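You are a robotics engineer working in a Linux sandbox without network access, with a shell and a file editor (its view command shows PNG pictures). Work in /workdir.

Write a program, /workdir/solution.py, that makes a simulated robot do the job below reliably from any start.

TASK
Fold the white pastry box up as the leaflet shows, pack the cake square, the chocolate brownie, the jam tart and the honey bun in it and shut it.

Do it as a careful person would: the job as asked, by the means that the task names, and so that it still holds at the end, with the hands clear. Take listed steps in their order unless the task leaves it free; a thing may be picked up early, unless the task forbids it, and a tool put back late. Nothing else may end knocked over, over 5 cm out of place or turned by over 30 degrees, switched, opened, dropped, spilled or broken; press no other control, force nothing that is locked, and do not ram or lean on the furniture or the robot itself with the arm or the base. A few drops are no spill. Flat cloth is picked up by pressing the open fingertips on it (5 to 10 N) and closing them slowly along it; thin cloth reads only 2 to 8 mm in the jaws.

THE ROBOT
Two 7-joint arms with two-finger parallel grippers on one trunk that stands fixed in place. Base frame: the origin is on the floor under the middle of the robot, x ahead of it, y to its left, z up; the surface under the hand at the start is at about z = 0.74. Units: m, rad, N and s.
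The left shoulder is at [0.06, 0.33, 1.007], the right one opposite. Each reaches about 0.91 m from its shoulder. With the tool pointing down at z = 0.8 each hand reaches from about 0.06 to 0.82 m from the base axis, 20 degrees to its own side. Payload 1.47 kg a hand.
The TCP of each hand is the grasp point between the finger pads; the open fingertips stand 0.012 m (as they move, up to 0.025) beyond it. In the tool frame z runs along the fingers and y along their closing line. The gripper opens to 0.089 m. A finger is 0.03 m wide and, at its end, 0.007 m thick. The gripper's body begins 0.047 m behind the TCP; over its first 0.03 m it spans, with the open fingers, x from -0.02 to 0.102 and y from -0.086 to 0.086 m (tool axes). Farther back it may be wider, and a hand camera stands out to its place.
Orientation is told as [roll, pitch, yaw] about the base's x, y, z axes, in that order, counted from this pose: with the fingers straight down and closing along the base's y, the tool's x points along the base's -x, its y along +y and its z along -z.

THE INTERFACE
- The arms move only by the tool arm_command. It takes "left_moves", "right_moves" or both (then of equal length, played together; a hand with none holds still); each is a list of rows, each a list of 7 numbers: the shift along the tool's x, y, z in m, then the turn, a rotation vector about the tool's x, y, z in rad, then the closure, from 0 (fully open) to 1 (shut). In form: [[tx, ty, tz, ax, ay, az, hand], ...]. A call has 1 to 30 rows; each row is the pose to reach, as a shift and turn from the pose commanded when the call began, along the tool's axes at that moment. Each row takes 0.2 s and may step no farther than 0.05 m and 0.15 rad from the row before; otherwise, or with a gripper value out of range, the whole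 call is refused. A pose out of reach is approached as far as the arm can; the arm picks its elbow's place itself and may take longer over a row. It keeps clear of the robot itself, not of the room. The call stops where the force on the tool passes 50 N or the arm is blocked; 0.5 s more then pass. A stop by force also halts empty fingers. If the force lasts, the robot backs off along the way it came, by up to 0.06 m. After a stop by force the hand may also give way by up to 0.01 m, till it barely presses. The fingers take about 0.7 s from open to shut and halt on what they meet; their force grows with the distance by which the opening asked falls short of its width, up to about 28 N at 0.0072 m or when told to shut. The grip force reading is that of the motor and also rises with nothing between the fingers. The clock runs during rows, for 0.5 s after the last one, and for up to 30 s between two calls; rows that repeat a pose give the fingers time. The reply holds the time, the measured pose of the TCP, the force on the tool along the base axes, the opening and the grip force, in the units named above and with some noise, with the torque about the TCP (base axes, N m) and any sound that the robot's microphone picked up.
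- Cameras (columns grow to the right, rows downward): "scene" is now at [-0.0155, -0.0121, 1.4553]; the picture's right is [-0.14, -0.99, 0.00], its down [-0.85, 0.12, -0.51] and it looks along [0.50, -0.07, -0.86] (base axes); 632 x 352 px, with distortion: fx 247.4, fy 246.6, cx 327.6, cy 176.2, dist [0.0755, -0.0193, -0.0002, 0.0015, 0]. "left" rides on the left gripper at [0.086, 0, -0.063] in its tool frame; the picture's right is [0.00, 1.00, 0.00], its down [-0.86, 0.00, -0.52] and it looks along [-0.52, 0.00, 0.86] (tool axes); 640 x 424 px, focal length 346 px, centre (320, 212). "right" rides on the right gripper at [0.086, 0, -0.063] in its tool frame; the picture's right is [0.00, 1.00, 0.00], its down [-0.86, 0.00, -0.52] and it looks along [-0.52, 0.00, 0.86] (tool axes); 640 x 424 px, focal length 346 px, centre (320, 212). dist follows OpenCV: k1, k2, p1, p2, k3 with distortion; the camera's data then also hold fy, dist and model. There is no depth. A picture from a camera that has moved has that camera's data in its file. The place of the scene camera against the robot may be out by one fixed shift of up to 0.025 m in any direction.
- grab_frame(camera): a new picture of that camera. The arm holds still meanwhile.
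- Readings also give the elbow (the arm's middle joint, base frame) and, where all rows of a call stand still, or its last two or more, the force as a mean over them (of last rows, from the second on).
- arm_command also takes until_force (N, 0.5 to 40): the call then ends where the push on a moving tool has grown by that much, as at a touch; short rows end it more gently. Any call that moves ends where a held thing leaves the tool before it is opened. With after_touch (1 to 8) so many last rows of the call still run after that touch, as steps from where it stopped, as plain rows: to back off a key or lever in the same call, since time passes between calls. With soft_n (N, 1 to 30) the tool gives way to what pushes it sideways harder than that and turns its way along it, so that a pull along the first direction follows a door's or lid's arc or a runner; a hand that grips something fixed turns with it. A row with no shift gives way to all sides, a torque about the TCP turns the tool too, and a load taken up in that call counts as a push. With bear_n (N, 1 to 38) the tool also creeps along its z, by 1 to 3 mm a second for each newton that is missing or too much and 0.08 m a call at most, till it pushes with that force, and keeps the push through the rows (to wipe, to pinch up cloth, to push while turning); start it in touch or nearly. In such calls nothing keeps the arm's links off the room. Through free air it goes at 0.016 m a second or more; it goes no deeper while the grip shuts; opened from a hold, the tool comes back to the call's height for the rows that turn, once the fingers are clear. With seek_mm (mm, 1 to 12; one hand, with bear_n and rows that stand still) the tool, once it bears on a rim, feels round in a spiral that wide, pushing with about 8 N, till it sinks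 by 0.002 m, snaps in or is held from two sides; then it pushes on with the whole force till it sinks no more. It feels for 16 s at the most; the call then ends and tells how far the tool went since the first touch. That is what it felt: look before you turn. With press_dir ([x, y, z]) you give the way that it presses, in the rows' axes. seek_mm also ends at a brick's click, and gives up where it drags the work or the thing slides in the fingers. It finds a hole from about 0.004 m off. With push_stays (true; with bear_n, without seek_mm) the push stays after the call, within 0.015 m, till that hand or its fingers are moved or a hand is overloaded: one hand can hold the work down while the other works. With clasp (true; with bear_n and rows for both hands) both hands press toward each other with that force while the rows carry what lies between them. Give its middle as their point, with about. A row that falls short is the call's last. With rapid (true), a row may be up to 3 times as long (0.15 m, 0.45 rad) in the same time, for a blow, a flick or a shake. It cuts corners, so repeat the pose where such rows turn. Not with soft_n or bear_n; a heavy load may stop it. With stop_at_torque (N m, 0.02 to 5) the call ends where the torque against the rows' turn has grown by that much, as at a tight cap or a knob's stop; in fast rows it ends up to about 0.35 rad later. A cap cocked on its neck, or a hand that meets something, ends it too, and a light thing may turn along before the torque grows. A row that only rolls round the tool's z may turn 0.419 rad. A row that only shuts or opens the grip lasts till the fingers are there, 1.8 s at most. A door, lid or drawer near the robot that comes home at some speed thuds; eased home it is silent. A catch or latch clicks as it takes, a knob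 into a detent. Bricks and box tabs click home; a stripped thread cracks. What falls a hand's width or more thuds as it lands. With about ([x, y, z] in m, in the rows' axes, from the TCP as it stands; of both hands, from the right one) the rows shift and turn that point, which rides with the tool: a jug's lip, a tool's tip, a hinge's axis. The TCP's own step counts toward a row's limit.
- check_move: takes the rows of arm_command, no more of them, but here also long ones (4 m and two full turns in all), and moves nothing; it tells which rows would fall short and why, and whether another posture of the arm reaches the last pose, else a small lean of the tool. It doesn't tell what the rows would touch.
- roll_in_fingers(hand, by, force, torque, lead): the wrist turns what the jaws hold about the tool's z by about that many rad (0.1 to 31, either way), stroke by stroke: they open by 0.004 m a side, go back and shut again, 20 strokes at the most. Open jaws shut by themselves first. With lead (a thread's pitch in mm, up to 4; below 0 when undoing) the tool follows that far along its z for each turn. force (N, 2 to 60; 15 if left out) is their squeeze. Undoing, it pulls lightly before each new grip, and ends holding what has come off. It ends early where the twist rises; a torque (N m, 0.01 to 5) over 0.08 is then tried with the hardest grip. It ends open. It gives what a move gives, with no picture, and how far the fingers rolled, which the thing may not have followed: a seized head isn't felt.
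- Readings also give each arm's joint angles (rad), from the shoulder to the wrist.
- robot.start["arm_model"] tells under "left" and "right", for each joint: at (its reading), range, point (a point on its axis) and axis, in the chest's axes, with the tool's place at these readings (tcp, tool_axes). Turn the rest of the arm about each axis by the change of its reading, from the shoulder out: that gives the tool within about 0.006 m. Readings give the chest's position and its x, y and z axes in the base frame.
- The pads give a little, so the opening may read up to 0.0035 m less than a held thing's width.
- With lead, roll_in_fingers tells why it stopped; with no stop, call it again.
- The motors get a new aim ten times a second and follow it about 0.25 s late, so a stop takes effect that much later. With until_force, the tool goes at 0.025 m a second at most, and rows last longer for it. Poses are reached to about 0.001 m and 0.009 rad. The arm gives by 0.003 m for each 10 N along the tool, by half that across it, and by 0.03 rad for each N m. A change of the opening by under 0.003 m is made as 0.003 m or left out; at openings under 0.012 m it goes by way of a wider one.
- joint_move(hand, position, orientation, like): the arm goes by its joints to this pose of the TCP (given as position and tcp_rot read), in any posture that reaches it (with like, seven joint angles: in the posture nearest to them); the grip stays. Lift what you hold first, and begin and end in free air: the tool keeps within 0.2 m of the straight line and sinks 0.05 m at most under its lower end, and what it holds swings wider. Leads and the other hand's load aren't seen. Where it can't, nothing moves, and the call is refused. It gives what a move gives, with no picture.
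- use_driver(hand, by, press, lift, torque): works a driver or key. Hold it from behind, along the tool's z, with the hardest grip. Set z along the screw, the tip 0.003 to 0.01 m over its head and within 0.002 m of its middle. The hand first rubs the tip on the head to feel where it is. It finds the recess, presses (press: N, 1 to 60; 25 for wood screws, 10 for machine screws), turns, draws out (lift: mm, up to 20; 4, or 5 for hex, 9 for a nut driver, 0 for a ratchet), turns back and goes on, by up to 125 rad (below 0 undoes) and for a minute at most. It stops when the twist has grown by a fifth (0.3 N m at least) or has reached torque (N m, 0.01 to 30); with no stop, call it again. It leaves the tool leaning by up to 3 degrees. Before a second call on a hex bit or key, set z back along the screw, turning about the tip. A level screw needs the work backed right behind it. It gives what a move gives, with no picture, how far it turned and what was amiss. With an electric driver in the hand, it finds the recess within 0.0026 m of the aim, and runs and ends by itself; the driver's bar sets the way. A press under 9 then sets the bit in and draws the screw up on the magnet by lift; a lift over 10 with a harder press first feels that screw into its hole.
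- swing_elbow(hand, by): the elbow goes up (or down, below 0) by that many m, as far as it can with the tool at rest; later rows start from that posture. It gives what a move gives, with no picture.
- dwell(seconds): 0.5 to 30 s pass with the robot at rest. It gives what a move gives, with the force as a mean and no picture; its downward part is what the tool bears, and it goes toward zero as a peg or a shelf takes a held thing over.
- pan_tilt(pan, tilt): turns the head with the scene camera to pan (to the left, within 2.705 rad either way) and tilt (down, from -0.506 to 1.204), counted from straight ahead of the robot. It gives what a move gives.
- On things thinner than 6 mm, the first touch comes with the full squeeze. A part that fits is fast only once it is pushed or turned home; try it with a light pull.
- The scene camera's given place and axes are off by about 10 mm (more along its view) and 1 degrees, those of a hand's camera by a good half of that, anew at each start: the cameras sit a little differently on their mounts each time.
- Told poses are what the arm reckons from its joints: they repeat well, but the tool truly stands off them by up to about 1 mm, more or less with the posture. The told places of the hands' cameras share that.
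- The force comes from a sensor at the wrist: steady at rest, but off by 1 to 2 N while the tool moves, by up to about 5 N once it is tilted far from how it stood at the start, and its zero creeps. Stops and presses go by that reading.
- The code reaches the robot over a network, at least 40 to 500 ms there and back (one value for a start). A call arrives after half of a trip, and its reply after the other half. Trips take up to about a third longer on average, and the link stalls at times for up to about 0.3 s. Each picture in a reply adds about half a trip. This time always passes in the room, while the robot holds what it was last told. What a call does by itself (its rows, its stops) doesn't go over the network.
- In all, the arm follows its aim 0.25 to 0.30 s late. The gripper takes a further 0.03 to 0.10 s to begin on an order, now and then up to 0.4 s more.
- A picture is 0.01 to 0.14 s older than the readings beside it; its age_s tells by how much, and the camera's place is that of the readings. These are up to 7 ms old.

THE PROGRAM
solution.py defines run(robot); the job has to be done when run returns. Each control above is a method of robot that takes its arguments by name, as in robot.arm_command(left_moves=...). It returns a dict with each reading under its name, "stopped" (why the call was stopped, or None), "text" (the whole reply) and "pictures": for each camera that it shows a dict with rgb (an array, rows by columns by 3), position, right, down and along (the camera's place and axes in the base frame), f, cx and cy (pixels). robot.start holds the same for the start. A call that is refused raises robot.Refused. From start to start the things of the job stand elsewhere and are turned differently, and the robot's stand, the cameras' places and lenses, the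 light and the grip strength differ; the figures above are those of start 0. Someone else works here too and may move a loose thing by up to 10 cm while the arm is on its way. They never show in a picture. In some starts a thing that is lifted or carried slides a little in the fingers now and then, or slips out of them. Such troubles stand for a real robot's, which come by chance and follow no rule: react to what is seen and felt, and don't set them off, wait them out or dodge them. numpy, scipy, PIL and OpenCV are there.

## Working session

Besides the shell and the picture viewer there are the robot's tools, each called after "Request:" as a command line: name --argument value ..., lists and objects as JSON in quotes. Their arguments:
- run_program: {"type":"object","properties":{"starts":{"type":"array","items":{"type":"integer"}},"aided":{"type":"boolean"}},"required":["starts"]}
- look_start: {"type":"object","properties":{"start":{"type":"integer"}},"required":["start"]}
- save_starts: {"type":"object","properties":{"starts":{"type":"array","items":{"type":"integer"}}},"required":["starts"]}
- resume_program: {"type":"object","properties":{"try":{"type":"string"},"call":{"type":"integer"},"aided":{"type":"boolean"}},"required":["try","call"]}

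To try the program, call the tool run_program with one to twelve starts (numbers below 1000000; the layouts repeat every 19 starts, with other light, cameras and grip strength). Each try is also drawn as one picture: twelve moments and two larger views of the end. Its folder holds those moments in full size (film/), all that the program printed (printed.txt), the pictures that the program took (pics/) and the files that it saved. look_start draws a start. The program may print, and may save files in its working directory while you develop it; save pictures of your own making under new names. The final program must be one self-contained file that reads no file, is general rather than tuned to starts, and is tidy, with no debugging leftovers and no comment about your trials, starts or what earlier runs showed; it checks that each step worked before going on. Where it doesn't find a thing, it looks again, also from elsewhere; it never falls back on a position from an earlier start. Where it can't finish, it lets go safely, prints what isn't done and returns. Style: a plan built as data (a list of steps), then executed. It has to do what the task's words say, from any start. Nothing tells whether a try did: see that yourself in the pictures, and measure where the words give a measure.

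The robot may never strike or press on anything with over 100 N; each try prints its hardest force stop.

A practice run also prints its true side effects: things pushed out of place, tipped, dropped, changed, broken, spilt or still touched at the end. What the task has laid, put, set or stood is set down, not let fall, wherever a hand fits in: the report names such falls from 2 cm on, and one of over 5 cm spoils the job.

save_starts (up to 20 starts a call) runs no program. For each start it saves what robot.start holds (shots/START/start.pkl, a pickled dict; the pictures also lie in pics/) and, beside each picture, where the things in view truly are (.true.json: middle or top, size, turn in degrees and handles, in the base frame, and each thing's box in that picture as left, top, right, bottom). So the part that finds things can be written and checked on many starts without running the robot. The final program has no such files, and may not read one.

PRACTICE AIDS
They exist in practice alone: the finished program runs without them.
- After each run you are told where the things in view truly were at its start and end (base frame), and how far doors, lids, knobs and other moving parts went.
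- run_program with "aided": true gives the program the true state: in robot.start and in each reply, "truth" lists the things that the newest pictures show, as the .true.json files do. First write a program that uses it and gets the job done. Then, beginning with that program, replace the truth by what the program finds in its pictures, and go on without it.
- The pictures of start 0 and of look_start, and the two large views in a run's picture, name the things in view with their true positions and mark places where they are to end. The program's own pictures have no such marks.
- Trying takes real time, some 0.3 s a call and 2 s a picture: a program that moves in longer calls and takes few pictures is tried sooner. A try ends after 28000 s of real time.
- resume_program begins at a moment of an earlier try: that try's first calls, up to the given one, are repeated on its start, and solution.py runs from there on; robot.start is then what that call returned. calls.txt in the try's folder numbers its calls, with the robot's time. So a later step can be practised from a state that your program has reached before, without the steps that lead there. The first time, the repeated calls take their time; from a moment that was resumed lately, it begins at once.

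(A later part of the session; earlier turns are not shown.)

```bash
cd /workdir && sed -n 420,829p src/c_job.py
```

```text
    arms.move(left=on_front_ears(0, 12), right=on_back_ears(box, 20))
    arms.move(step=10, left=[on_front_ears(0, 1)] + [on_front_ears(t, -1) for t in (0, 0.2, 0.4, 0.6, 0.8, 1, 1)],
              right=[on_back_ears(box, z) for z in (20, 20, 20, 17, 14, 10, 4, 0)])
    arms.bear("right", 16)
    arms.ease_off("left", 85)


def seat_tabs(job):
    """Rocks the pinched walls till they lie together, then leans inward, which shears the tabs down into their slots."""
    box, arms, clicks = job.box, job.arms, job.arms.clicks

    def rock(lean, y, z=17, ask=0, gap=16):
        return box.tip((0, y, z), crosswise(lean), gap, ask)

    arms.move(step=20, left=[rock(0, 75)] * 2)
    for attempt in range(4):
        if attempt:
            arms.move(step=4, right=on_back_ears(box, 0))
            arms.bear("right", 16)
        for path in ([rock(6, 76), rock(12, 77), rock(12, 77)],
                     [rock(0, 79), rock(-6, 79), rock(-6, 79)],
                     [rock(0, 80), rock(8, 80), rock(8, 80)],
                     [rock(0, 81), rock(-6, 81), rock(0, 81), rock(6, 81), rock(0, 81, 14), rock(0, 81, 14)]):
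            if arms.gap("left") > 11:
                arms.move(step=20, left=path)
        arms.move(step=20, left=[rock(0, 76, 15, 26)] * 3)
        arms.move(step=20, left=[rock(0, 83, 11, 20, 10)] + [rock(0, 83, 11, 0, 10)] * 3)
        arms.move(step=4, right=on_back_ears(box, 20))
        for _ in range(2):
            arms.move(step=20, left=[rock(lean, 83, 11, 0, 10) for lean in (4, -12, -12, 0, 0)])
            if arms.clicks >= clicks + 2:
                arms.move(step=30, left=[rock(0, 83, 11, 26, 10)] * 3 + [rock(0, 83, 75, 26, 10)] + [rock(0, 82, 75, 0, 10)] * 3
                          + [rock(0, 82, 60, 0, 10)])
                return
    raise Failed("the tabs do not click home")


def roll_inner_wall(job):
    """Stands the front wall up, rolls the inner wall over the ears and presses it home."""
    box, arms = job.box, job.arms

    def outer(wall, r, lean, gap=74):
        return box.tip(FRONT_HINGE + r * spoke(wall) + CARD / 2 * spoke(wall - 90), crosswise(lean), gap, pad=Y)

    def inner(angle, lean=0):
        top = min(88, angle - 90 if angle < 160 else 70 + 0.4 * (angle - 160))
        p = FRONT_HINGE + 49.2 * UP + 6.6 * spoke(90 + top) + 39 * spoke(angle) + CARD / 2 * spoke(angle - 90)
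        return box.tip(p, crosswise(lean), (87 - p[1]) / cos(lean), pad=-Y)

    ready = outer(job.state["front wall"] - 13, 50, 40)
    brace_sides(job)
    arms.travel(left=ready.shifted(box.R @ (0, 15, 80)))
    arms.move(left=[ready.shifted(box.R @ (0, 15, 0)), ready])
    arms.move(step=20, left=[outer(55, 46, 42), outer(65, 45, 45), outer(78, 44, 52)] + [outer(93, 43, 60)] * 2)
    arms.move(step=20, left=[outer(93, 43, 60, 58), inner(141, 48), inner(170, 22), inner(195), inner(210)] + [inner(225)] * 2)
    if arms.gap("left") > 45:
        raise Failed("the inner wall does not roll over")
    arms.move(step=20, left=[inner(235), inner(243)])
    seat_tabs(job)
    job.state.update({"wall top": 89.0, "inner wall": 90.0})
    arms.bear("left", 25, rows=8, stays=False)
    arms.move(left=arms.aim["left"].raised(80), right=arms.aim["right"].raised(60))


# ------------------------------------------------------------------------------------ the lid

FRONT_FOOT = np.array([0, 88.0, 0])
LID_HINGE = np.array([0, -86.5, 50.7])
TILT = 35


def wall_grip(box, z, gap=9, ask=0):
    return box.tip((0, 83.3, z), crosswise(), gap, ask)


def lid_x(job, y):
    """For the lid's work the box stands out from the arms' feet, but short of the leaflet."""
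    foot = job.leaflet.at(np.outer([y - 260 - job.leaflet.y, y - job.leaflet.y], Y))
    return np.clip(foot[:, 0].min() - 140, 345, 420)


def crease_lid(job):
    """Holds the tray tipped forward, so that the lid stands up, and folds the wings and the flap between the jaws."""
    box, arms, rest = job.box, job.arms, job.state["back wall"] + 8
    place = job.tray_place(lid_x(job, box.y), max(box.y, -160))

    def held(tilt, higher=1):
        return place.swung(wall_grip(place, 17), FRONT_FOOT, X, -tilt).raised(higher)

    def lid_axes(tilt, wall):
        along, inside = spoke(180 - tilt - wall), spoke(90 - tilt - wall)
        return FRONT_FOOT + turn(X, -tilt) @ (BACK_HINGE - FRONT_FOOT) + 49.2 * along, along, inside

    def fold_wing(end):
        def wing(angle, r=27, out=122, slant=20, gap=3, ask=0):
            hinge, along, inside = lid_axes(TILT, rest)
            way = cos(angle) * END[end] + sin(angle) * inside
            R = axes(-cos(slant) * along - sin(slant) * way, way)
            return place.tip(hinge + 76.7 * END[end] + r * way + out * along, R, gap, ask)

        first = max(0, job.state[end + " wing"])
        arms.travel(right=wing(first, 35, 228, 5, 80, 80))
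        arms.move(right=[wing(first, 40, 180, 20, 80, 80)] + [wing(first, gap=gap, ask=gap) for gap in (80, 50, 20)]
                  + [wing(first)] * 3)
        check_pinch(job, "right", "the " + end + " wing")
        arms.move(right=[wing(angle) for angle in (15, 30, 45, 60, 75, 90, 105, 122, 122, 122) if angle > first])
        arms.move(right=[wing(angle) for angle in (95, 75, 64)] + [wing(64, gap=30, ask=30)] * 3
                  + [wing(64, 45, 180, 20, 30, 30), wing(64, 45, 228, 10, 30, 30)])

    def fold_flap():
        def flap(tilt, wall, angle, r=14, gap=3, ask=0):
            hinge, along, inside = lid_axes(tilt, wall)
            way = cos(angle) * along + sin(angle) * inside
            return place.tip(hinge + 162.8 * along + r * way, axes(-way, -X), gap, ask)

        first, shares = np.clip(job.state["flap"], 0, 45), np.linspace(0, 1, 7)[1:]
        arms.travel(right=flap(TILT, rest, first, 65, 88, 88))
        arms.move(right=[flap(TILT, rest, first, 14, gap, gap) for gap in (88, 50, 20)] + [flap(TILT, rest, first)] * 3)
        check_pinch(job, "right", "the flap")
        arms.move(left=[held(TILT * (1 - t), 0.5) for t in shares],
                  right=[flap(TILT * (1 - t), rest + (15 - rest) * t, first + (70 - first) * t) for t in shares])
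        arms.take_up("left")
        arms.move(right=[flap(0, 15, angle) for angle in (90, 110, 125, 125, 125)])
        arms.move(right=[flap(0, 20, 95), flap(0, 27, 70)]
                  + [flap(0, 27, 66, r, gap, gap) for r, gap in ((14, 30), (14, 40), (14, 40), (90, 40))])

    arms.travel(left=wall_grip(box, 90, 40, 40), right=box.tip((60, -200, 330), axes(-UP, -Y)))
    arms.move(left=[wall_grip(box, 17, 40, 40), wall_grip(box, 17, 20, 20)] + [wall_grip(box, 17)] * 3)
    check_pinch(job, "left", "the front wall")
    job.state.update(x=place.x, y=place.y, yaw=place.yaw)
    arms.move(left=[held(tilt) for tilt in (0, 12, 24, TILT, TILT)])
    try:
        arms.bear("left", 12, rows=6)
        for end in END:
            if job.state[end + " wing"] < 45:
                fold_wing(end)
        if job.state["flap"] < 48:
            fold_flap()
    finally:
        arms.let_go("right")
        if arms.gap("left") > LEAST_PINCH:
            arms.move(left=[held(0, 0.5)] + [wall_grip(place, 17, 30, 30)] * 3 + [wall_grip(place, 110, 30, 30)])


def square_wings(job):
    """Pins the lid on the table and presses each wing flat on it, after which the wing stands square."""
    box, arms, wall = job.box, job.arms, job.state["back wall"]

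    def on_lid(angle, off=0):
        return box.tip(BACK_HINGE + 72 * spoke(180 - angle) + off * spoke(90 - angle) + CARD / 2 * UP, crosswise(25), low=True)

    def at_wing(end, angle, off=0, higher=0, lean=0):
        out = 76.7 + 30 * cos(angle) + 8 * sin(angle) + off
        return box.tip(out * END[end] - 255 * Y + (CARD / 2 * (1 - cos(angle)) + 30 * sin(angle) + higher) * UP,
                       slanted("right", lean, END[end]), low=True)

    room_to_lean = np.interp(box.x, (345, 390), (3, 12))
    pinning = [on_lid(wall + 8, 10)] + [on_lid(angle) for angle in np.linspace(wall + 3, 2, 4)]
    arms.travel(left=pinning[0].raised(60), right=box.tip((70, -280, 190), slanted("right")))
    arms.move(left=pinning)
    arms.bear("left", 20)
    for end in END:
        first = job.state[end + " wing"] - 3
        arms.travel(right=at_wing(end, first, 20, 70, -8))
        arms.move(step=20, right=[at_wing(end, first, 20, 0, -8), at_wing(end, first)]
                  + [at_wing(end, angle) for angle in (80, 100, 120, 135, 150, 162, 172) if angle > first]
                  + [at_wing(end, 172, higher=-4)] * 4)
        arms.move(step=20, right=[at_wing(end, angle, 0, higher, min(lean, room_to_lean)) for angle, higher, lean
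                                  in ((160, 0, 3), (140, 0, 8), (120, 1, 12), (105, 4, 12), (90, 9, 12), (80, 80, 12))])
    arms.move(right=box.tip((0, -280, 220), slanted("right")))
    arms.move(left=pinning[::-1] + [pinning[0].raised(70)])
    arms.take_up("left")


def slide_to_middle(job):
    """Draws the packed box to where both hands have room for the lid."""
    box, arms, place = job.box, job.arms, Frame(max(lid_x(job, 0), 370), 0, 0)
    arms.travel(left=wall_grip(box, 100, 24, 24))
    arms.move(left=[wall_grip(box, 33, 24, 24)] + [wall_grip(box, 33)] * 3)
    check_pinch(job, "left", "the front wall")
    job.state.update(x=place.x, y=place.y, yaw=place.yaw)
    arms.move(step=30, left=[wall_grip(place, 33.5)] * 3)
    arms.move(left=[wall_grip(place, 33, 24, 24)] * 3 + [wall_grip(place, 100, 24, 24)])


def shut_lid(job):
    """The right hand lifts the lid and cradles its hinge between open fingers; the left tucks the flap in."""
    box, arms = job.box, job.arms

    def front(y, z, lean=55):
        return box.tip((0, y, z), crosswise(lean))

    def under_lid(angle, lean, off=0):
        p = BACK_HINGE + 212 * spoke(180 - angle) - 25 * spoke(90 + lean) - (18 + off) * spoke(lean)
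        return box.tip(p, crosswise(-lean, -X))

    def on_lid(angle, r, lean, gap):
        return box.tip(BACK_HINGE + r * spoke(180 - angle) + 5 * spoke(270 - angle), crosswise(-lean, -X), gap, pad=Y)

    def cradle(off, z, lean):
        return box.tip((0, -88 - off, z), crosswise(-lean, -X), 85, pad=-Y)

    def lid_at(slope, lean):
        rise = (85 * cos(lean) - CARD / 2) * sin(slope) / cos(slope) + CARD / 2 / cos(slope)
        return cradle(0, LID_HINGE[2] + rise - 85 * sin(lean), lean)

    def lower(what, most, **moves):
        arms.move(**moves)
        if arms.load("right") - unloaded > most:
            raise Failed(what + " does not go in")

    wall = job.state["back wall"]
    lift = [under_lid(angle, lean) for angle, lean in ((40, 30), (55, 38), (70, 45)) if angle > wall]
    arms.travel(left=front(105, 130), right=under_lid(wall - 6, 25, 25).raised(110))
    arms.move(left=[front(105, 38), front(92, 38), front(92, 38)])
    arms.move(step=25, right=[under_lid(wall - 6, 25, 25), under_lid(wall, 25)] + lift
              + [on_lid(82, 185, 52, 20), on_lid(89, 165, 58, 50)] + [cradle(43, 42, 62)] * 2)
    unloaded = arms.load("right")
    arms.move(step=15, right=[cradle(20, 42, 62)] + [cradle(0, 42, 62)] * 2)
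    lower("a wing", 12, step=15, right=[cradle(0, 36, 55), cradle(0, 30, 48)] + [lid_at(28, 41)] * 2)
    arms.move(left=[front(120, 45), front(125, 84)])
    lower("a wing", 12, right=[lid_at(19, 33)] * 3)
    arms.move(step=10, left=[front(100, 84), front(85, 83), front(75, 82), front(70, 82), front(70, 82)])
    lower("the flap", 13, step=6, left=[front(72, 74), front(75, 64), front(75, 64)], right=[lid_at(14, 30)] + [lid_at(7.5, 25.5)] * 2)
    arms.move(step=20, left=[front(105, 68), front(115, 125)])
    lower("the flap", 13, step=6, right=[lid_at(4, 24)] + [lid_at(1, 22)] * 2)
    arms.move(step=20, left=[front(62, z, 25) for z in (115, 70, 60, 55, 52, 52, 52)])
    arms.move(left=arms.aim["left"].raised(90), right=arms.aim["right"].shifted(box.R @ (0, -30, 100)))
    job.state.update({"back wall": 88.0, "lid": 92.0, "flap": 86.0})
    measure_lid(job)
    if job.state["back wall"] + job.state["lid"] < 172 or look_into_tray(job):
        raise Failed("the lid does not stay shut")


def measure_lid(job):
    job.measure(("back wall", "lid"))


# ------------------------------------------------------------------------------------ packing

GRIP_HEIGHT = 8
LIGHT_GRIP = 0.7
RIM = 52
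WALLS = [block(172, 3) + s * 81.5 * X for s in (-1, 1)] + [block(10, 166) + 82.5 * Y, block(6, 166) - 84.5 * Y]


def in_tray(job, place):
    return np.abs(job.box.local(place.origin)).max() < 70


def least_room(job, pastry, low, high):
    """The least room between a low shape and the other pastries, and between a high one and the tray's walls."""
    return min([apart(low, other) for other in job.outlines(but=pastry)] + [apart(high, job.box.at(wall)) for wall in WALLS])


def finger_room(job, pastry, place, opening):
    return least_room(job, pastry, place.at(block(opening + 22, 30)), place.at(block(opening + 38, 30)))


def best_grip(job, pastry, opening):
    """The heading with room for the fingers; far out, the hand's broad side keeps off the leaflets."""
    place = job.places[pastry.name]
    least = np.degrees(np.arctan2(place.y - 330, place.x - 60)) + 8
    step, liked = 90 if pastry.period else 15, np.interp(place.x, (450, 550), (70, 20))
    grips = [Frame(place.x, place.y, yaw) for yaw in np.arange(least + (place.yaw - least) % step, 125, step)]
    return max(grips, key=lambda grip: min(finger_room(job, pastry, grip, opening), 6) - 0.03 * abs(grip.yaw - liked))


def free_spot(job, pastry, spot, opening):
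    """The planned spot (X, Y, heading) or, if something lies there, the free one next to it."""
    def place(x, y, yaw):
        return Frame(*job.box.at((x, y, 0))[:2], job.box.yaw + yaw)

    def merit(other):
        own = place(*other).at(pastry.corners)
        return (min(least_room(job, pastry, own, own), finger_room(job, pastry, place(*other), opening), 2)
                - 0.02 * np.linalg.norm(np.subtract(other, spot)))

    if merit(spot) > -1:
        return place(*spot)
    steps = range(-55, 56, 5)
    return place(*max(((x, y, yaw) for x in steps for y in steps for yaw in (-45, 0, 45, 90)), key=merit))


def over(place, z, gap):
    return ROOM.tip((place.x, place.y, z), upright(place.yaw), gap)


def behind_tray(job, pastry, pose):
    """Whether the tray hides a pastry from the camera of a hand at this pose."""
    eye, corners = pose.p + pose.R @ CAMERA, job.places[pastry.name].at(pastry.corners)
    at_rim = corners + (eye - corners) * (RIM - corners[:, 2:]) / (eye[2] - corners[:, 2:])
    return (np.abs(job.box.local(at_rim)[:, :2]) < (86, 91)).all(axis=1).mean() > 0.1


def hover(job, pastry, opening, z):
    """Looks at a pastry from above its grip and tells whether it lies where it was last seen."""
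    known, span = job.places[pastry.name], np.arange(-130, 131, 2)
    pose = over(best_grip(job, pastry, opening), z, opening)
    if behind_tray(job, pastry, pose):
        list_pastries(job, [pastry])
        job.arms.travel(left=over(best_grip(job, pastry, opening), 90, opening))
        return np.linalg.norm(job.places[pastry.name].origin - known.origin) < 10
    job.arms.travel(left=pose, right=job.box.tip((-20, -300, 260), slanted("right")))
    xs = known.x + span
    view = job.view("left")
    place = find_pastry(view, job.state, pastry, xs[xs > job.edge.x], known.y + span)
    if not place:
        outline, share = fit_pastry(view, job.state, pastry, known)
        place = outline if share > 0.7 else None
    if place and np.linalg.norm(place.origin - known.origin) < 10:
        job.places[pastry.name] = place
        return True
    job.arms.ease_off("left", 100 - z)
    if place:
        job.places[pastry.name] = place
    else:
        list_pastries(job, [pastry])
    return False


def held_offset(job, pastry):
    """Where the pastry sits in the left hand, against the point between the fingertips."""
    tip = job.arms.pose("left").tip
    place, share = fit_pastry(job.view("left"), job.state, pastry, Frame(*tip[:2], 0), tip[2] - GRIP_HEIGHT, 0.3)
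    if share > 0.65:
        return (place.origin - tip) * (1, 1, 0)
    if job.arms.grip("left") > LIGHT_GRIP:
        return np.zeros(3)
    raise Failed("the " + pastry.name + " is not in the hand")


def look_into_tray(job):
    """Tells the names of the pastries that lie in the tray, and notes their places."""
    job.arms.travel(left=viewpoint(job.box, (0, 25, 0), slanted("left"), 330))
    view, span = job.view("left"), np.arange(-100, 101, 2)
    job.fit([view], ())
    found = {pastry.name: find_pastry(view, job.state, pastry, job.box.x + span, job.box.y + span, CARD) for pastry in PASTRIES}
    found = {name: place for name, place in found.items() if place and in_tray(job, place)}
    job.places.update(found)
    return set(found)


def take(job, pastry, grip, opening, z):
    """Closes lightly on a pastry and tells the opening; the narrower grip needs both sight and touch to call for it."""
    quarter_turns = round((grip.yaw - job.places[pastry.name].yaw) / 90)
    job.arms.move(left=[over(grip, z, opening)] + [over(grip, z, opening - 6)] * 2)
    for gap in pastry.grips[:1 + quarter_turns % 2]:
        job.arms.move(left=[over(grip, z, gap)] * 4)
        if job.arms.grip("left") > LIGHT_GRIP:
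            break
    return gap


def carry(job, pastry, grip, goal, gap):
    """Takes a pastry low over the table, then squarely across the front wall and past the packed ones, and sets it down."""
    arms, start, end = job.arms, job.box.local(grip.origin), job.box.local(goal.origin)
    gate, tray = job.box.at((end[0], np.clip(start[1], end[1], 125), 0)), job.box.at(block(176, 166))
    places = [Frame(*(grip.origin + t * (gate - grip.origin))[:2], grip.yaw + t * (goal.yaw - grip.yaw)) for t in np.linspace(0, 1, 7)]
    way = [over(place, np.interp(apart(place.origin[None], tray), (70, 120), (72, 40)), gap) for place in places + [goal]]
    arms.move(left=way[0], on_slip=lambda: held_offset(job, pastry))
    held_offset(job, pastry)
    arms.move(step=45, left=way[1:], on_slip=lambda: held_offset(job, pastry))
    off = held_offset(job, pastry)
    if np.linalg.norm(off) > 5:
        goal = Frame(*(goal.origin - off)[:2], goal.yaw)
    down = over(goal, GRIP_HEIGHT + CARD + 1.5, gap)
    arms.move(left=[over(goal, 60, gap), down, down], on_slip=lambda: held_offset(job, pastry))
    arms.move(left=[down.opened(gap + 10)] * 3 + [down.opened(gap + 10).raised(85)])
    job.places[pastry.name] = goal


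def pack(job, pastry, spot):
    """Takes a pastry with a light grip and sets it down on its spot in the tray."""
    opening = pastry.grips[0] + 16
    for _ in range(5):
        if in_tray(job, job.places[pastry.name]):
            if pastry.name in look_into_tray(job):
                return
            list_pastries(job, [pastry])
        elif hover(job, pastry, opening, 90) and hover(job, pastry, opening, 38):
            grip = best_grip(job, pastry, opening)
            gap = take(job, pastry, grip, opening, GRIP_HEIGHT)
            carry(job, pastry, grip, free_spot(job, pastry, spot, gap + 10), gap)
    raise Failed("the " + pastry.name + " is not seen in the tray")


def find_fallen(job, pastry):
    """Looks for a pastry on the tray's floor, on another pastry or on the rim: two pictures agree at its true height."""
    views, span, best = [], np.arange(-130, 131, 2), (7, None, None)
    for x in (-80, 40):
        views += job.look(left=viewpoint(job.box, (x, 60, 0), slanted("left"), 330))
    for z in (CARD, CARD + 22, RIM):
        a, b = (find_pastry(view, job.state, pastry, job.box.x + span, job.box.y + span, z) for view in views)
        if a and b and np.linalg.norm(a.origin - b.origin) < best[0]:
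            best = (np.linalg.norm(a.origin - b.origin), Frame((a.x + b.x) / 2, (a.y + b.y) / 2, b.yaw), z)
    return best[1:]


def pick_up_fallen(job, pastry, spot):
    """Sets a pastry that has slipped out over the tray down on its spot, unless it lies inside with no room for the fingers."""
    place, z = find_fallen(job, pastry)
    if not place:
        return
    job.places[pastry.name], opening = place, pastry.grips[0] + 12
    grip = best_grip(job, pastry, opening)
    if z > CARD or in_tray(job, place) and finger_room(job, pastry, grip, opening) > -3:
        job.arms.travel(left=over(grip, 100, opening))
        gap = take(job, pastry, grip, opening, z + GRIP_HEIGHT)
        carry(job, pastry, grip, free_spot(job, pastry, spot, gap + 10), gap)
```

```bash
cd /workdir && cat src/d_plan.py src/b2_things.py; sed -n 120,169p runs/094_start154/calls.txt | cut -c1-150; ls runs/094_start154 runs/094_start154/pics | tail -30
```

```text
# ----------------------------------------------------------------------------------- the plan

# folds: for each fold that the step moves, the angle that it should rest at and the least that will do.
# A fold that cameras can't make out has no angle given; the step itself then tells where it is.
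# remedy: what is done before the step is tried again.
Step = namedtuple("Step", "name act args folds remedy", defaults=((), None, None))
SIDE, EAR = (73, 45), (92, 80)

PLAN = [
    Step("find the blank and the table's edge", survey),
    Step("find the pastries", list_pastries),
    Step("slide the blank to the table's edge", drag_to_edge),
    Step("raise the near side", raise_near_side, (), {"near side": (74, 62), "far side": (27, 14)}),
    Step("raise the far side", raise_far_side, (), {"far side": (77, 62)}),
    Step("fold the near back ear in", fold_near_back_ear, (), {"near side": SIDE, "near back ear": EAR}),
    Step("fold the far back ear in", fold_far_back_ear, (), {"far side": SIDE, "far back ear": EAR}),
    Step("fold the far front ear in", fold_front_ear, ("far",), {"far side": SIDE, "far front ear": EAR}),
    Step("fold the near front ear in", fold_front_ear, ("near",), {"near side": SIDE, "near front ear": EAR}),
    Step("crease the front wall", crease_front_wall, (), {"front wall": (18, 10)}),
    Step("raise the front wall", raise_front_wall, (), {"front wall": (46, 33), "wall top": (48, 25)}),
    Step("roll the inner wall over the ears", roll_inner_wall, (),
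         {"front wall": (89, 83), "inner wall": (None, 60), "far side": (90, 83), "near side": (90, 83)}),
    Step("raise the back wall", crease_back_wall, (), {"back wall": (30, 20)}, refold_back_ears),
    Step("fold the lid's wings and flap", crease_lid, (), {"far wing": (63, 45), "near wing": (63, 45), "flap": (64, 48)}),
    Step("square the wings", square_wings, (), {"back wall": (24, 12), "far wing": (92, 83), "near wing": (92, 83)}),
    Step("pack the cake square", pack, (CAKE, (25, -44, 90)), remedy=pick_up_fallen),
    Step("pack the chocolate brownie", pack, (BROWNIE, (-44, -24, 0)), remedy=pick_up_fallen),
    Step("pack the jam tart", pack, (TART, (-22, 42, 90)), remedy=pick_up_fallen),
    Step("pack the honey bun", pack, (BUN, (41, 23, 0)), remedy=pick_up_fallen),
    Step("slide the box to the middle", slide_to_middle, (), {}),
    Step("shut the lid", shut_lid, remedy=measure_lid),
]
TRIES = 4


def check_folds(job, folds):
    expected = {name: usual for name, (usual, _) in folds.items() if usual}
    job.state.update(expected)
    job.measure(expected)
    return [name for name, (_, least) in folds.items() if job.state[name] < least]


def carry_out(job, step):
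    """Does a step and checks it; after a miss it lets go, looks and tries again."""
    for attempt in range(TRIES):
        trouble = None
        try:
            if attempt and step.remedy:
                step.remedy(job, *step.args)
            step.act(job, *step.args)
        except (Failed, job.robot.Refused) as error:
            trouble = error
            job.arms.recover()
        if step.folds is not None:
            short = check_folds(job, step.folds)
            trouble = short and (trouble or "not folded far enough: " + ", ".join(short))
        if not trouble:
            return
    raise Failed(trouble)


def run(robot):
    job = Job(robot)
    for i, step in enumerate(PLAN):
        try:
            carry_out(job, step)
        except (Failed, robot.Refused) as trouble:
            print(f"Could not {step.name}: {trouble}. Not done: " + "; ".join(rest.name for rest in PLAN[i:]))
            return

# ------------------------------------------------------------- table, leaflet and pastries

def level_grid(xs, ys, z):
    return np.stack([*np.meshgrid(xs, ys, indexing="ij"), np.full((len(xs), len(ys)), float(z))], axis=-1)


def colours_at(view, grid, state):
    """Log brightness, red over green and green over blue at a grid of points; nan where unseen."""
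    colours = cv2.remap(view.tones, view.project(grid, state).astype(np.float32), None, cv2.INTER_LINEAR)
    colours[~view.shows(grid, state)] = np.nan
    return colours


WORK_AREA = level_grid(np.arange(200, 700, 5), np.arange(-500, 450, 5), 0)


def wood_tone(view, state, points=WORK_AREA):
    tones = colours_at(view, points, state)
    tones = tones[np.isfinite(tones[..., 0])]
    return np.median(tones[np.abs(tones[:, 1] - np.percentile(tones[:, 1], 85) + 0.04) < 0.08], axis=0)


def wooden(tones):
    """From 0 to 1, how much colours, counted from the wood's own, are like wood rather than card or floor."""
    return np.clip(1.3 + (tones[..., 1] + tones[..., 2] - 0.3 * np.abs(tones[..., 0])) / 0.25, 0, 1)


def beside_blank(state, points):
    """Which points lie a little outside the flat blank's outline."""
    x, y, _ = np.moveaxis(Frame(state["x"], state["y"], state["yaw"]).local(points), -1, 0)
    return (abs(x) > 137) | (y > 200) | (y < -345) | (abs(x) > 88) & ((y > 142) | (y < -305))


def find_wood_edge(views, state, xs, ys, wood_beyond):
    """The straight edge across x at which the table's wood begins or ends, and how many mm of it are seen."""
    around = level_grid(state["x"] + np.arange(-60, 200, 5), state["y"] + np.arange(-400, 400, 5), 0)
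    woods, best = [wood_tone(view, state, around[beside_blank(state, around)][None]) for view in views], (0, None)
    for yaw in np.arange(-12, 12.1, 0.5):
        frame = Frame(0, ys.mean(), yaw)
        grid = frame.at(level_grid(xs, ys - ys.mean(), 0))
        share = np.array([wooden(colours_at(view, grid, state) - wood) for view, wood in zip(views, woods)])
        share[:, ~beside_blank(state, grid)] = np.nan
        step = np.nan_to_num(share[:, 4:] - share[:, :-4]) * (1 if wood_beyond else -1)
        score = np.tanh(step / 0.5).mean(axis=(0, 2)) * np.ptp(ys)
        top = np.flatnonzero((score > 0.8 * score.max()) & (np.abs(np.arange(len(score)) - score.argmax()) < 5))
        if score.max() > best[0]:
            best = (score.max(), Frame(*frame.at((np.average(xs[2:-2][top], weights=score[top]), 0, 0))[:2], yaw))
    return best[1], best[0]


def turned_shape(profile):
    return np.array([(r * cos(a), r * sin(a), z) for r, z in profile for a in range(0, 360, 10)])


# grips: the openings that hold it without a dent, one for each of its widths;
# period: the turn that leaves its shape as it was, 0 if it is round;
# tones: the least and the greatest brightness, red over green and green over blue, against the table's wood;
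# sharpness: the share of its outline that stands out against the wood; nuts: how many show on its top at least.
Pastry = namedtuple("Pastry", "name grips period tones corners sharpness nuts", defaults=(0.8, 0))
BROWNIE = Pastry("chocolate brownie", (44, 38), 180, [(-1.1, -0.2, -0.35), (0.1, 0.04, 0.04)], block(46.5, 40.5, 21.5), 0.45, 5)
BUN = Pastry("honey bun", (47,), 0, [(-0.35, 0.09, 0.15), (0.6, 0.35, 0.8)],
             turned_shape([(23, 1), (25.5, 7), (25, 13), (21, 19), (14, 23)]))
TART = Pastry("jam tart", (45.5,), 0, [(-0.9, 0.0, -0.8), (0.7, 1.4, -0.17)], turned_shape([(21, 0), (24.6, 21)]))
CAKE = Pastry("cake square", (41.5,), 90, [(-0.3, -0.15, 0.15), (0.9, 0.05, 0.45)], block(44.5, 44.5, 24))
PASTRIES = (BROWNIE, BUN, TART, CAKE)


def nut_spots(tones):
    """Marks the small spots that are brighter and no bluer than what lies round them."""
    ring = np.abs(np.hypot(*np.mgrid[-2:3, -2:3]) - 2) < 0.5
    red, yellow = tones @ np.float32((1, 2 / 3, 1 / 3)), tones @ np.float32((0, 1, 1))
    return ((red > rank_filter(red, 8, footprint=ring) + 0.11) & (yellow > rank_filter(yellow, 8, footprint=ring) - 0.01)
            & (red == cv2.dilate(red, np.ones((3, 3)))))


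def find_pastry(view, state, pastry, xs, ys, z=0):
    """The place of a pastry that stands at height z within this grid of 2 mm, or None."""
    tones = (colours_at(view, level_grid(xs, ys, z + 20), state) - wood_tone(view, state)).astype(np.float32)
    smooth = cv2.medianBlur(np.nan_to_num(tones), 5)
    amiss = (smooth - np.clip(smooth, *pastry.tones)) / (0.08, 0.03, 0.04)
    alike = np.exp(-0.5 * (amiss ** 2).sum(axis=-1)) * np.isfinite(tones[..., 0])
    radius = np.hypot(*np.mgrid[-44:45:2, -44:45:2])

    def mean(image, inner, outer):
        ring = (radius >= inner) & (radius < outer)
        return cv2.filter2D(image, -1, ring / ring.sum(), borderType=cv2.BORDER_CONSTANT)

    core = mean(alike, 0, 17)
    if pastry.nuts:
        nuts = mean(nut_spots(np.nan_to_num(tones)) * alike, 0, 25) * (radius < 25).sum()
        match = core * nuts * (nuts > pastry.nuts)
    else:
        sharp = np.nan_to_num(np.tanh((np.linalg.norm(np.gradient(tones, axis=(0, 1)), axis=(0, 3)) / 0.12) ** 2))
        match = core * (1 - 0.8 * mean(alike, 33, 44)) * mean(sharp, 0, 30)
    if z == 0:
        match *= mean(np.nan_to_num(wooden(tones), nan=0.5), 33, 44) > 0.3
    match = cv2.GaussianBlur(match, (0, 0), 2)
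    peaks = np.argwhere((match == cv2.dilate(match, np.ones((15, 15)))) & (core > 0.4) & (match > 0.02))
    for i, j in sorted(peaks, key=lambda peak: -match[tuple(peak)])[:4]:
        place, share = fit_pastry(view, state, pastry, Frame(xs[i], ys[j], 0), z)
        if share > pastry.sharpness and (pastry not in (BUN, CAKE) or looks_round(view, state, place, z) == (pastry is BUN)):
            return place
    return None


def looks_round(view, state, place, z):
    """Tells the bun from the cake square, which is much the same colour."""
    return fit_pastry(view, state, BUN, place, z)[1] > fit_pastry(view, state, CAKE, place, z)[1] + 0.06


def fit_pastry(view, state, pastry, place, z=0, in_sight=0.95):
    """Lays the pastry's outline on the picture's edges; gives its place and the share of outline found."""
    slopes = np.stack(np.gradient(cv2.GaussianBlur(view.tones, (0, 0), 1.0) * np.float32((1, 3, 3)), axis=(0, 1))[::-1], axis=-1)

    def best_near(shape, frame, spread, pitch):
        corners = frame.at(shape) + z * UP
        pixels = view.project(corners, state)
        hull = cv2.convexHull(pixels.astype(np.float32), returnPoints=False).ravel()
        sides = [(a, b, int(np.linalg.norm(pixels[a] - pixels[b]) / 4) + 1) for a, b in zip(hull, np.roll(hull, -1))]
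        points = np.array([corners[a] + (corners[b] - corners[a]) * (k + 0.5) / n for a, b, n in sides for k in range(n)])
        normals = np.array([unit((pixels[b] - pixels[a])[::-1] * (1, -1)) for a, b, n in sides for _ in range(n)])
        seen = view.shows(points, state)
        steps = np.arange(-spread, spread + 0.01, pitch)
        shifts = level_grid(steps, steps, 0).reshape(-1, 3)
        at = view.project(points + shifts[:, None], state).astype(np.float32)
        slope = sum(cv2.remap(slopes[..., k], at, None, cv2.INTER_LINEAR) * normals[:, k:k + 1] for k in (0, 1))
        slope = uniform_filter1d(slope, max(3, len(points) // 12), axis=1, mode="wrap")
        score = (np.tanh(np.linalg.norm(slope, axis=-1) / 0.08) * seen).sum(axis=1) / max(seen.sum(), in_sight * len(seen))
        return score.max(), Frame(*(frame.origin + shifts[score.argmax()])[:2], frame.yaw)

    def best(shape, frames, spread, pitch):
        return max((best_near(shape, frame, spread, pitch) for frame in frames), key=lambda found: found[0])

    def fit(shape):
        _, rough = best(shape, [Frame(place.x, place.y, yaw) for yaw in range(0, max(pastry.period, 1), 4)], 12, 1.2)
        return best(shape, [Frame(rough.x, rough.y, rough.yaw + by) for by in (range(-3, 4) if pastry.period else [0])], 1.5, 0.3)

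    share, found = fit(pastry.corners)
    if pastry is BUN and share < 0.9:
        share_on_back, found_on_back = fit(BUN.corners * (1, 1, -1) + 24 * UP)
        if share_on_back > share + 0.08:
            return found_on_back, share_on_back
    return found, share
120 274.8 s arm_command
121 276.5 s arm_command
122 278.7 s arm_command
123 282.9 s arm_command
124 285.2 s arm_command
125 287.4 s arm_command
126 291.8 s joint_move
127 297.8 s arm_command
128 300.3 s joint_move
129 300.5 s grab_frame
130 300.8 s grab_frame
131 307.8 s arm_command
132 309.5 s arm_command
133 312.0 s arm_command
134 314.3 s arm_command
135 315.7 s arm_command
136 319.6 s arm_command
137 321.2 s arm_command
138 323.4 s arm_command
139 326.9 s arm_command
140 328.1 s arm_command
141 329.2 s arm_command
142 330.6 s arm_command
143 332.2 s arm_command
144 333.7 s arm_command
145 335.9 s arm_command
146 337.2 s arm_command
147 338.8 s arm_command
148 340.8 s arm_command
149 342.3 s arm_command
150 343.9 s arm_command
151 346.3 s arm_command
152 348.0 s arm_command
153 349.8 s arm_command
154 352.3 s arm_command
155 353.5 s arm_command
156 356.9 s joint_move
157 362.3 s joint_move
158 367.9 s arm_command
159 370.5 s joint_move
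160 374.5 s joint_move
161 374.8 s grab_frame
162 375.1 s grab_frame
163 378.9 s arm_command
164 379.1 s grab_frame
165 379.5 s grab_frame
166 384.5 s arm_command
167 384.8 s grab_frame
168 385.1 s grab_frame
104_right.json
104_right.png
117_left.json
117_left.png
119_right.json
119_right.png
127_left.json
127_left.png
128_right.json
128_right.png
143_left.json
143_left.png
144_right.json
144_right.png
163_left.json
163_left.png
164_right.json
164_right.png
199_left.json
199_left.png
200_right.json
200_right.png
202_left.json
202_left.png
203_right.json
203_right.png
205_left.json
205_left.png
206_right.json
206_right.png
```

```bash
cd /workdir && cat peek.py mk sheet.py ed.py; cat src/dev.py src/dev2.py; ls runs/094_start154; ls runs/094_start155/pics/*.png | wc -l; ls runs/094_start155/pics/*.png | sed 's/.*\///' | tail -72 | tr '\n' ' '
```

```text
def run(robot):
    print(" | ".join(l for l in robot.start["text"].split("\n") if not l.startswith(("chest","head")))[:1500])
    robot.grab_frame(camera="scene")
#!/usr/bin/env python3
# mk [final] | mk dev [from=RUN:STEP] [to=N] [cheat=0/1]
import sys,glob,pickle,base64,py_compile
a=dict(x.split('=') for x in sys.argv[2:]); rd=lambda f:open('/workdir/src/'+f).read()
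src=''.join(rd(f) for f in('a_core.py','b_vision.py','b2_things.py','c_job.py','d_plan.py'))
if sys.argv[1]=='dev':
    at,fr,saved=0,0,''
    if 'from' in a:
        run,step=a['from'].split(':'); d=glob.glob(f'/workdir/runs/{run}*')[0]
        with open(d+'/jobs.pkl','rb') as f:
            while True:
                at,fr,j=pickle.load(f)
                if fr==int(step): break
        saved=base64.b64encode(pickle.dumps(j)).decode(); print('resume',d.split('/')[-1],'call',at)
    src+=rd('dev.py')+f"AT,FROM,TO,CHEAT,SAVED={at},{fr},{a.get('to',99)},{a.get('cheat',1)},'{saved}'\n"+rd('dev2.py')+(rd(a['exp']) if 'exp' in a else '')
open('/workdir/solution.py','w').write(src); py_compile.compile('/workdir/solution.py',doraise=True)
import sys,glob,cv2,numpy as np
d=glob.glob(f'/workdir/runs/{sys.argv[1]}*')[0]; L=[]
for n in sys.argv[2:]:
    im=cv2.imread(glob.glob(f'{d}/pics/{n}*.png')[0]); im=cv2.resize(im,(560,371)); cv2.putText(im,n,(5,20),0,0.7,(0,255,255),2); L.append(im)
while len(L)%2 and len(L)>1: L.append(L[0]*0)
cv2.imwrite('v/a.png',np.vstack([np.hstack(L[i:i+2]) for i in range(0,len(L),2)]))
A,B,B2,C,D='/workdir/src/a_core.py','/workdir/src/b_vision.py','/workdir/src/b2_things.py','/workdir/src/c_job.py','/workdir/src/d_plan.py'
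def sub(f,a,b):
    s=open(f).read(); assert s.count(a)==1,(f,s.count(a),a); open(f,'w').write(s.replace(a,b))
def cut(f,a,b,new):
    s=open(f).read(); i=s.index(a); j=s.index(b,i) if b else len(s); open(f,'w').write(s[:i]+new+s[j:])

# ---- development overlay
import pickle, time
np.set_printoptions(precision=1, suppress=True, linewidth=200)
TRUTH = {}
SHORT = {'left side':'far side','right side':'near side','left front ear':'far front ear','right front ear':'near front ear','left back ear':'far back ear','right back ear':'near back ear','front wall':'front wall','wall top':'wall top','inner wall':'inner wall','back wall':'back wall','lid':'lid','left lid wing':'far wing','right lid wing':'near wing','lid flap':'flap'}
def abbr(n): return ''.join(w[0] for w in n.split()) if ' ' in n else n
def log(*a):
    with open('log.txt', 'a') as f: f.write(' '.join(map(str, a)) + '\n')
def true_state(T=None):
    T = TRUTH if T is None else T
    s = {b: T[a]['now'] for a, b in SHORT.items() if a in T}
    if 'white pastry box' in T:
        b = T['white pastry box']; s.update(x=b['centre'][0]*1000, y=b['centre'][1]*1000, yaw=b['yaw'] % 360 - 180, tilt=b['tilt'])
    return s
def fmt(s): return ' '.join(f'{abbr(k)}={v:.0f}' for k, v in s.items() if isinstance(k, str) and (abs(v) > 2.5 or k in ('yaw',)))
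def fresh(r): return {x['name'].replace('white pastry box ', ''): x for x in r.get('truth') or []}
class Spy:
    def __init__(s, r, n=0):
        s.r, s.n, s.start, s.tag, s.last = r, n, r.start, '', r.start
        TRUTH.update(fresh(r.start)); s.recent = {}
    def __getattr__(s, k):
        f = getattr(s.r, k)
        if not callable(f) or k == 'Refused': return f
        def g(**a):
            s.n += 1; r = f(**a); TRUTH.update(fresh(r))
            if 'left_tcp_rot' in r: s.last = r
            if k != 'grab_frame': s.recent = {}
            else:
                s.recent.update(fresh(r))
                p = dict(r['pictures'][a['camera']]); p['rgb'] = cv2.imencode('.png', p['rgb'])[1]
                with open('views.pkl', 'ab') as o:
                    pickle.dump(dict(n=s.n, tag=s.tag, cam=a['camera'], pic=p, truth=fresh(r), all=dict(TRUTH), reply={k: v for k, v in s.last.items() if k not in ('pictures', 'truth')}), o)
            return r
        return g

# ---- development hooks
import sys, traceback, base64
SPY = None
def extra(r):
    skip = ('time', 'left_', 'right_', 'chest', 'head', 'left joints', 'right joints')
    return ' | '.join(l for l in r['text'].split('\n') if not l.startswith(skip))
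_send = Arms.send
def send(A, batch, options):
    before = dict(TRUTH); done = _send(A, batch, options); f = sys._getframe(2)
    while f.f_code.co_name in ('travel', 'bear', 'ease_off', 'hold_down'): f = f.f_back
    B = JOB.box if 'x' in JOB.state else ROOM; t = true_state(fresh(A.reply)); o = true_state(before); s = ''
    for h in (HANDS if globals().get('BOTH') else batch):
        q = A.pose(h); s += f" {h[0].upper()}{B.local(q.p + q.R[:, 2] * tip_reach(A.gap(h))).round().astype(int).tolist()}F{(B.R.T @ A.reply[h + '_contact_force']).round().astype(int).tolist()}g{A.gap(h):.0f}/{A.grip(h):.{int(A.grip(h) < 5 and A.grip(h) > 0.3)}f}".replace(', ', ',')
    ch = ' '.join(f'{abbr(k)}={v:.0f}' for k, v in t.items() if k not in ('x', 'y', 'yaw') and abs(v - o.get(k, 0)) > 1.5)
    d = f" d{B.local(np.array([t['x'], t['y'], 0]))[:2].round().astype(int).tolist()}{t['yaw'] - B.yaw:+.0f}".replace(', ', ',') if 'x' in t else ''
    log(f'   {SPY.n} {f.f_code.co_name[:12]}:{f.f_lineno - f.f_code.co_firstlineno}{s} {ch}{d} {extra(A.reply)[:200]}')
    return done
Arms.send = send
_measure = Job.measure
def measure(job, folds=()):
    try: _measure(job, folds)
    finally:
        t = true_state(SPY.recent); SPY.recent = {}
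        err = {k: job.state[k] - v for k, v in t.items() if k in job.state}
        log('  seen', fmt(job.state), '| true', fmt(t), '| err', ' '.join(f'{abbr(k)}={v:.1f}' for k, v in err.items() if abs(v) > (1.5 if k in ('x', 'y') else 0.9 if k == 'yaw' else 3)))
        if CHEAT and t:
            bad = {k: t[k] for k, v in err.items() if abs(v) > (3.5 if k in ('x', 'y') else 2 if k == 'yaw' else 5)}
            if bad: log('  CHEAT', list(bad)); job.state.update(bad)
Job.measure = measure
_failed = Failed.__init__
def failed(e, *a):
    _failed(e, *a); log('  !!', *a)
Failed.__init__ = failed
_held = held_offset
def held_offset(job, p):
    SPY.tag = 'held' + p.name; o = _held(job, p); t = SPY.recent.get(p.name)
    log('  held', o[:2], 'true', t and (np.array(t['centre']) * 1000 - TABLE - job.arms.pose('left').tip), 'F', job.arms.grip('left')); return o
_look = look_into_tray
def look_into_tray(job):
    SPY.tag = 'tray'; r = _look(job)
    log('  tray', {k[-4:]: (job.box.local(job.places[k].origin)[:2].round(), k in TRUTH and job.box.local(np.array(TRUTH[k]['centre']) * 1000)[:2].round()) for k in r}); return r
_carry_out = carry_out
def carry_out(job, step):
    i = PLAN.index(step)
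    if not FROM <= i <= TO: return
    SPY.tag = f'{i}'; log(f'== {i} {step.name} after call {SPY.n} t={SPY.last["time"]}')
    with open('jobs.pkl', 'ab') as o: pickle.dump((SPY.n, i, dict(state=job.state, back=job.leaflet and (job.leaflet.x, job.leaflet.y, job.leaflet.yaw), edge=job.edge and (job.edge.x, job.edge.y, job.edge.yaw), places={k: (v.x, v.y, v.yaw) for k, v in job.places.items()}, aim={h: (a.p, a.R, a.gap) for h, a in job.arms.aim.items()})), o)
    try: _carry_out(job, step)
    except Exception as e:
        log('FAILED', repr(e), '' if isinstance(e, Failed) else traceback.format_exc()); raise Failed('dev') from None
    if i == 0: log('  edge', job.edge.x, job.edge.yaw, 'leaflet', job.leaflet.origin, job.leaflet.yaw, fmt(job.state), '| true', fmt(true_state()))
    if i == 1: log('  places', {k[:4]: ((v.origin - np.array(TRUTH[k]['centre']) * 1000)[:2].round() if k in TRUTH else v.origin.round()) for k, v in job.places.items()})
_init = Job.__init__
def init(job, robot):
    global JOB, SPY
    SPY = Spy(robot, AT); _init(job, SPY); JOB = job
    if SAVED:
        d = pickle.loads(base64.b64decode(SAVED)); job.state, job.leaflet = d['state'], Frame(*d['back']); job.edge = Frame(*d['edge'])
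        job.places = {k: Frame(*v) for k, v in d['places'].items()}; job.arms.aim = {h: Pose(*a) for h, a in d['aim'].items()}
Job.__init__ = init
_run = run
def run(robot):
    _run(robot); log('== end', SPY.n, fmt(true_state()))
_travel = Arms.travel
def travel(A, **goals):
    _travel(A, **goals)
    for h, g in goals.items():
        d = A.pose(h).p - g.p
        if np.linalg.norm(d) > 2: log('   offset', h, d)
Arms.travel = travel
_unwind = Arms.unwind
def unwind(A, hand):
    q = np.array(A.reply[hand + '_joint angles']); n = SPY.n; _unwind(A, hand)
    if SPY.n > n: log('   unwind', hand, q.round(2).tolist(), '->', np.round(A.reply[hand + '_joint angles'], 2).tolist(), extra(A.reply)[:200])
Arms.unwind = unwind
calls.txt
film
film.png
pics
printed.txt
solution.py
110
196_left.png 197_right.png 205_left.png 206_right.png 229_left.png 230_right.png 244_left.png 245_right.png 248_left.png 250_left.png 254_left.png 256_left.png 260_left.png 262_left.png 264_left.png 270_left.png 273_left.png 275_left.png 277_left.png 279_left.png 283_left.png 285_left.png 287_left.png 290_left.png 292_left.png 294_left.png 297_left.png 300_left.png 302_left.png 305_left.png 307_left.png 309_left.png 312_left.png 314_left.png 316_left.png 318_left.png 320_left.png 324_left.png 326_left.png 328_left.png 331_left.png 333_left.png 335_left.png 338_left.png 340_left.png 343_left.png 346_left.png 348_left.png 350_left.png 353_left.png 355_left.png 357_left.png 359_left.png 361_left.png 366_left.png 368_left.png 372_left.png 374_left.png 376_left.png 380_left.png 382_left.png 387_left.png 389_left.png 391_left.png 395_left.png 397_left.png 401_left.png 408_left.png 409_right.png 425_left.png 426_right.png 429_left.png 
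```

```bash
cd /workdir && cat > sheet2.py <<'E'
import sys,glob,cv2,numpy as np
d=glob.glob(f'/workdir/runs/{sys.argv[1]}*')[0]; L=[]; C=int(sys.argv[2]); w=1280//C; h=w*424//640
for n in sys.argv[3:]:
    im=cv2.imread(glob.glob(f'{d}/pics/{n}*.png')[0]); im=cv2.resize(im,(w,h),interpolation=cv2.INTER_AREA); cv2.putText(im,n,(5,16),0,0.55,(0,255,255),2); L.append(im)
while len(L)%C: L.append(L[0]*0)
cv2.imwrite('v/a.png',np.vstack([np.hstack(L[i:i+C]) for i in range(0,len(L),C)]))
E
python sheet2.py 094_start155 6 273 275 277 279 283 285 287 290 292 294 297 300 302 305 307 309 312 314 316 318 320 324 326 328 331 333 335 338 340 343 346 348 350 353 355 357 359 361 366 368 372 374
```

```text
(no output)
```

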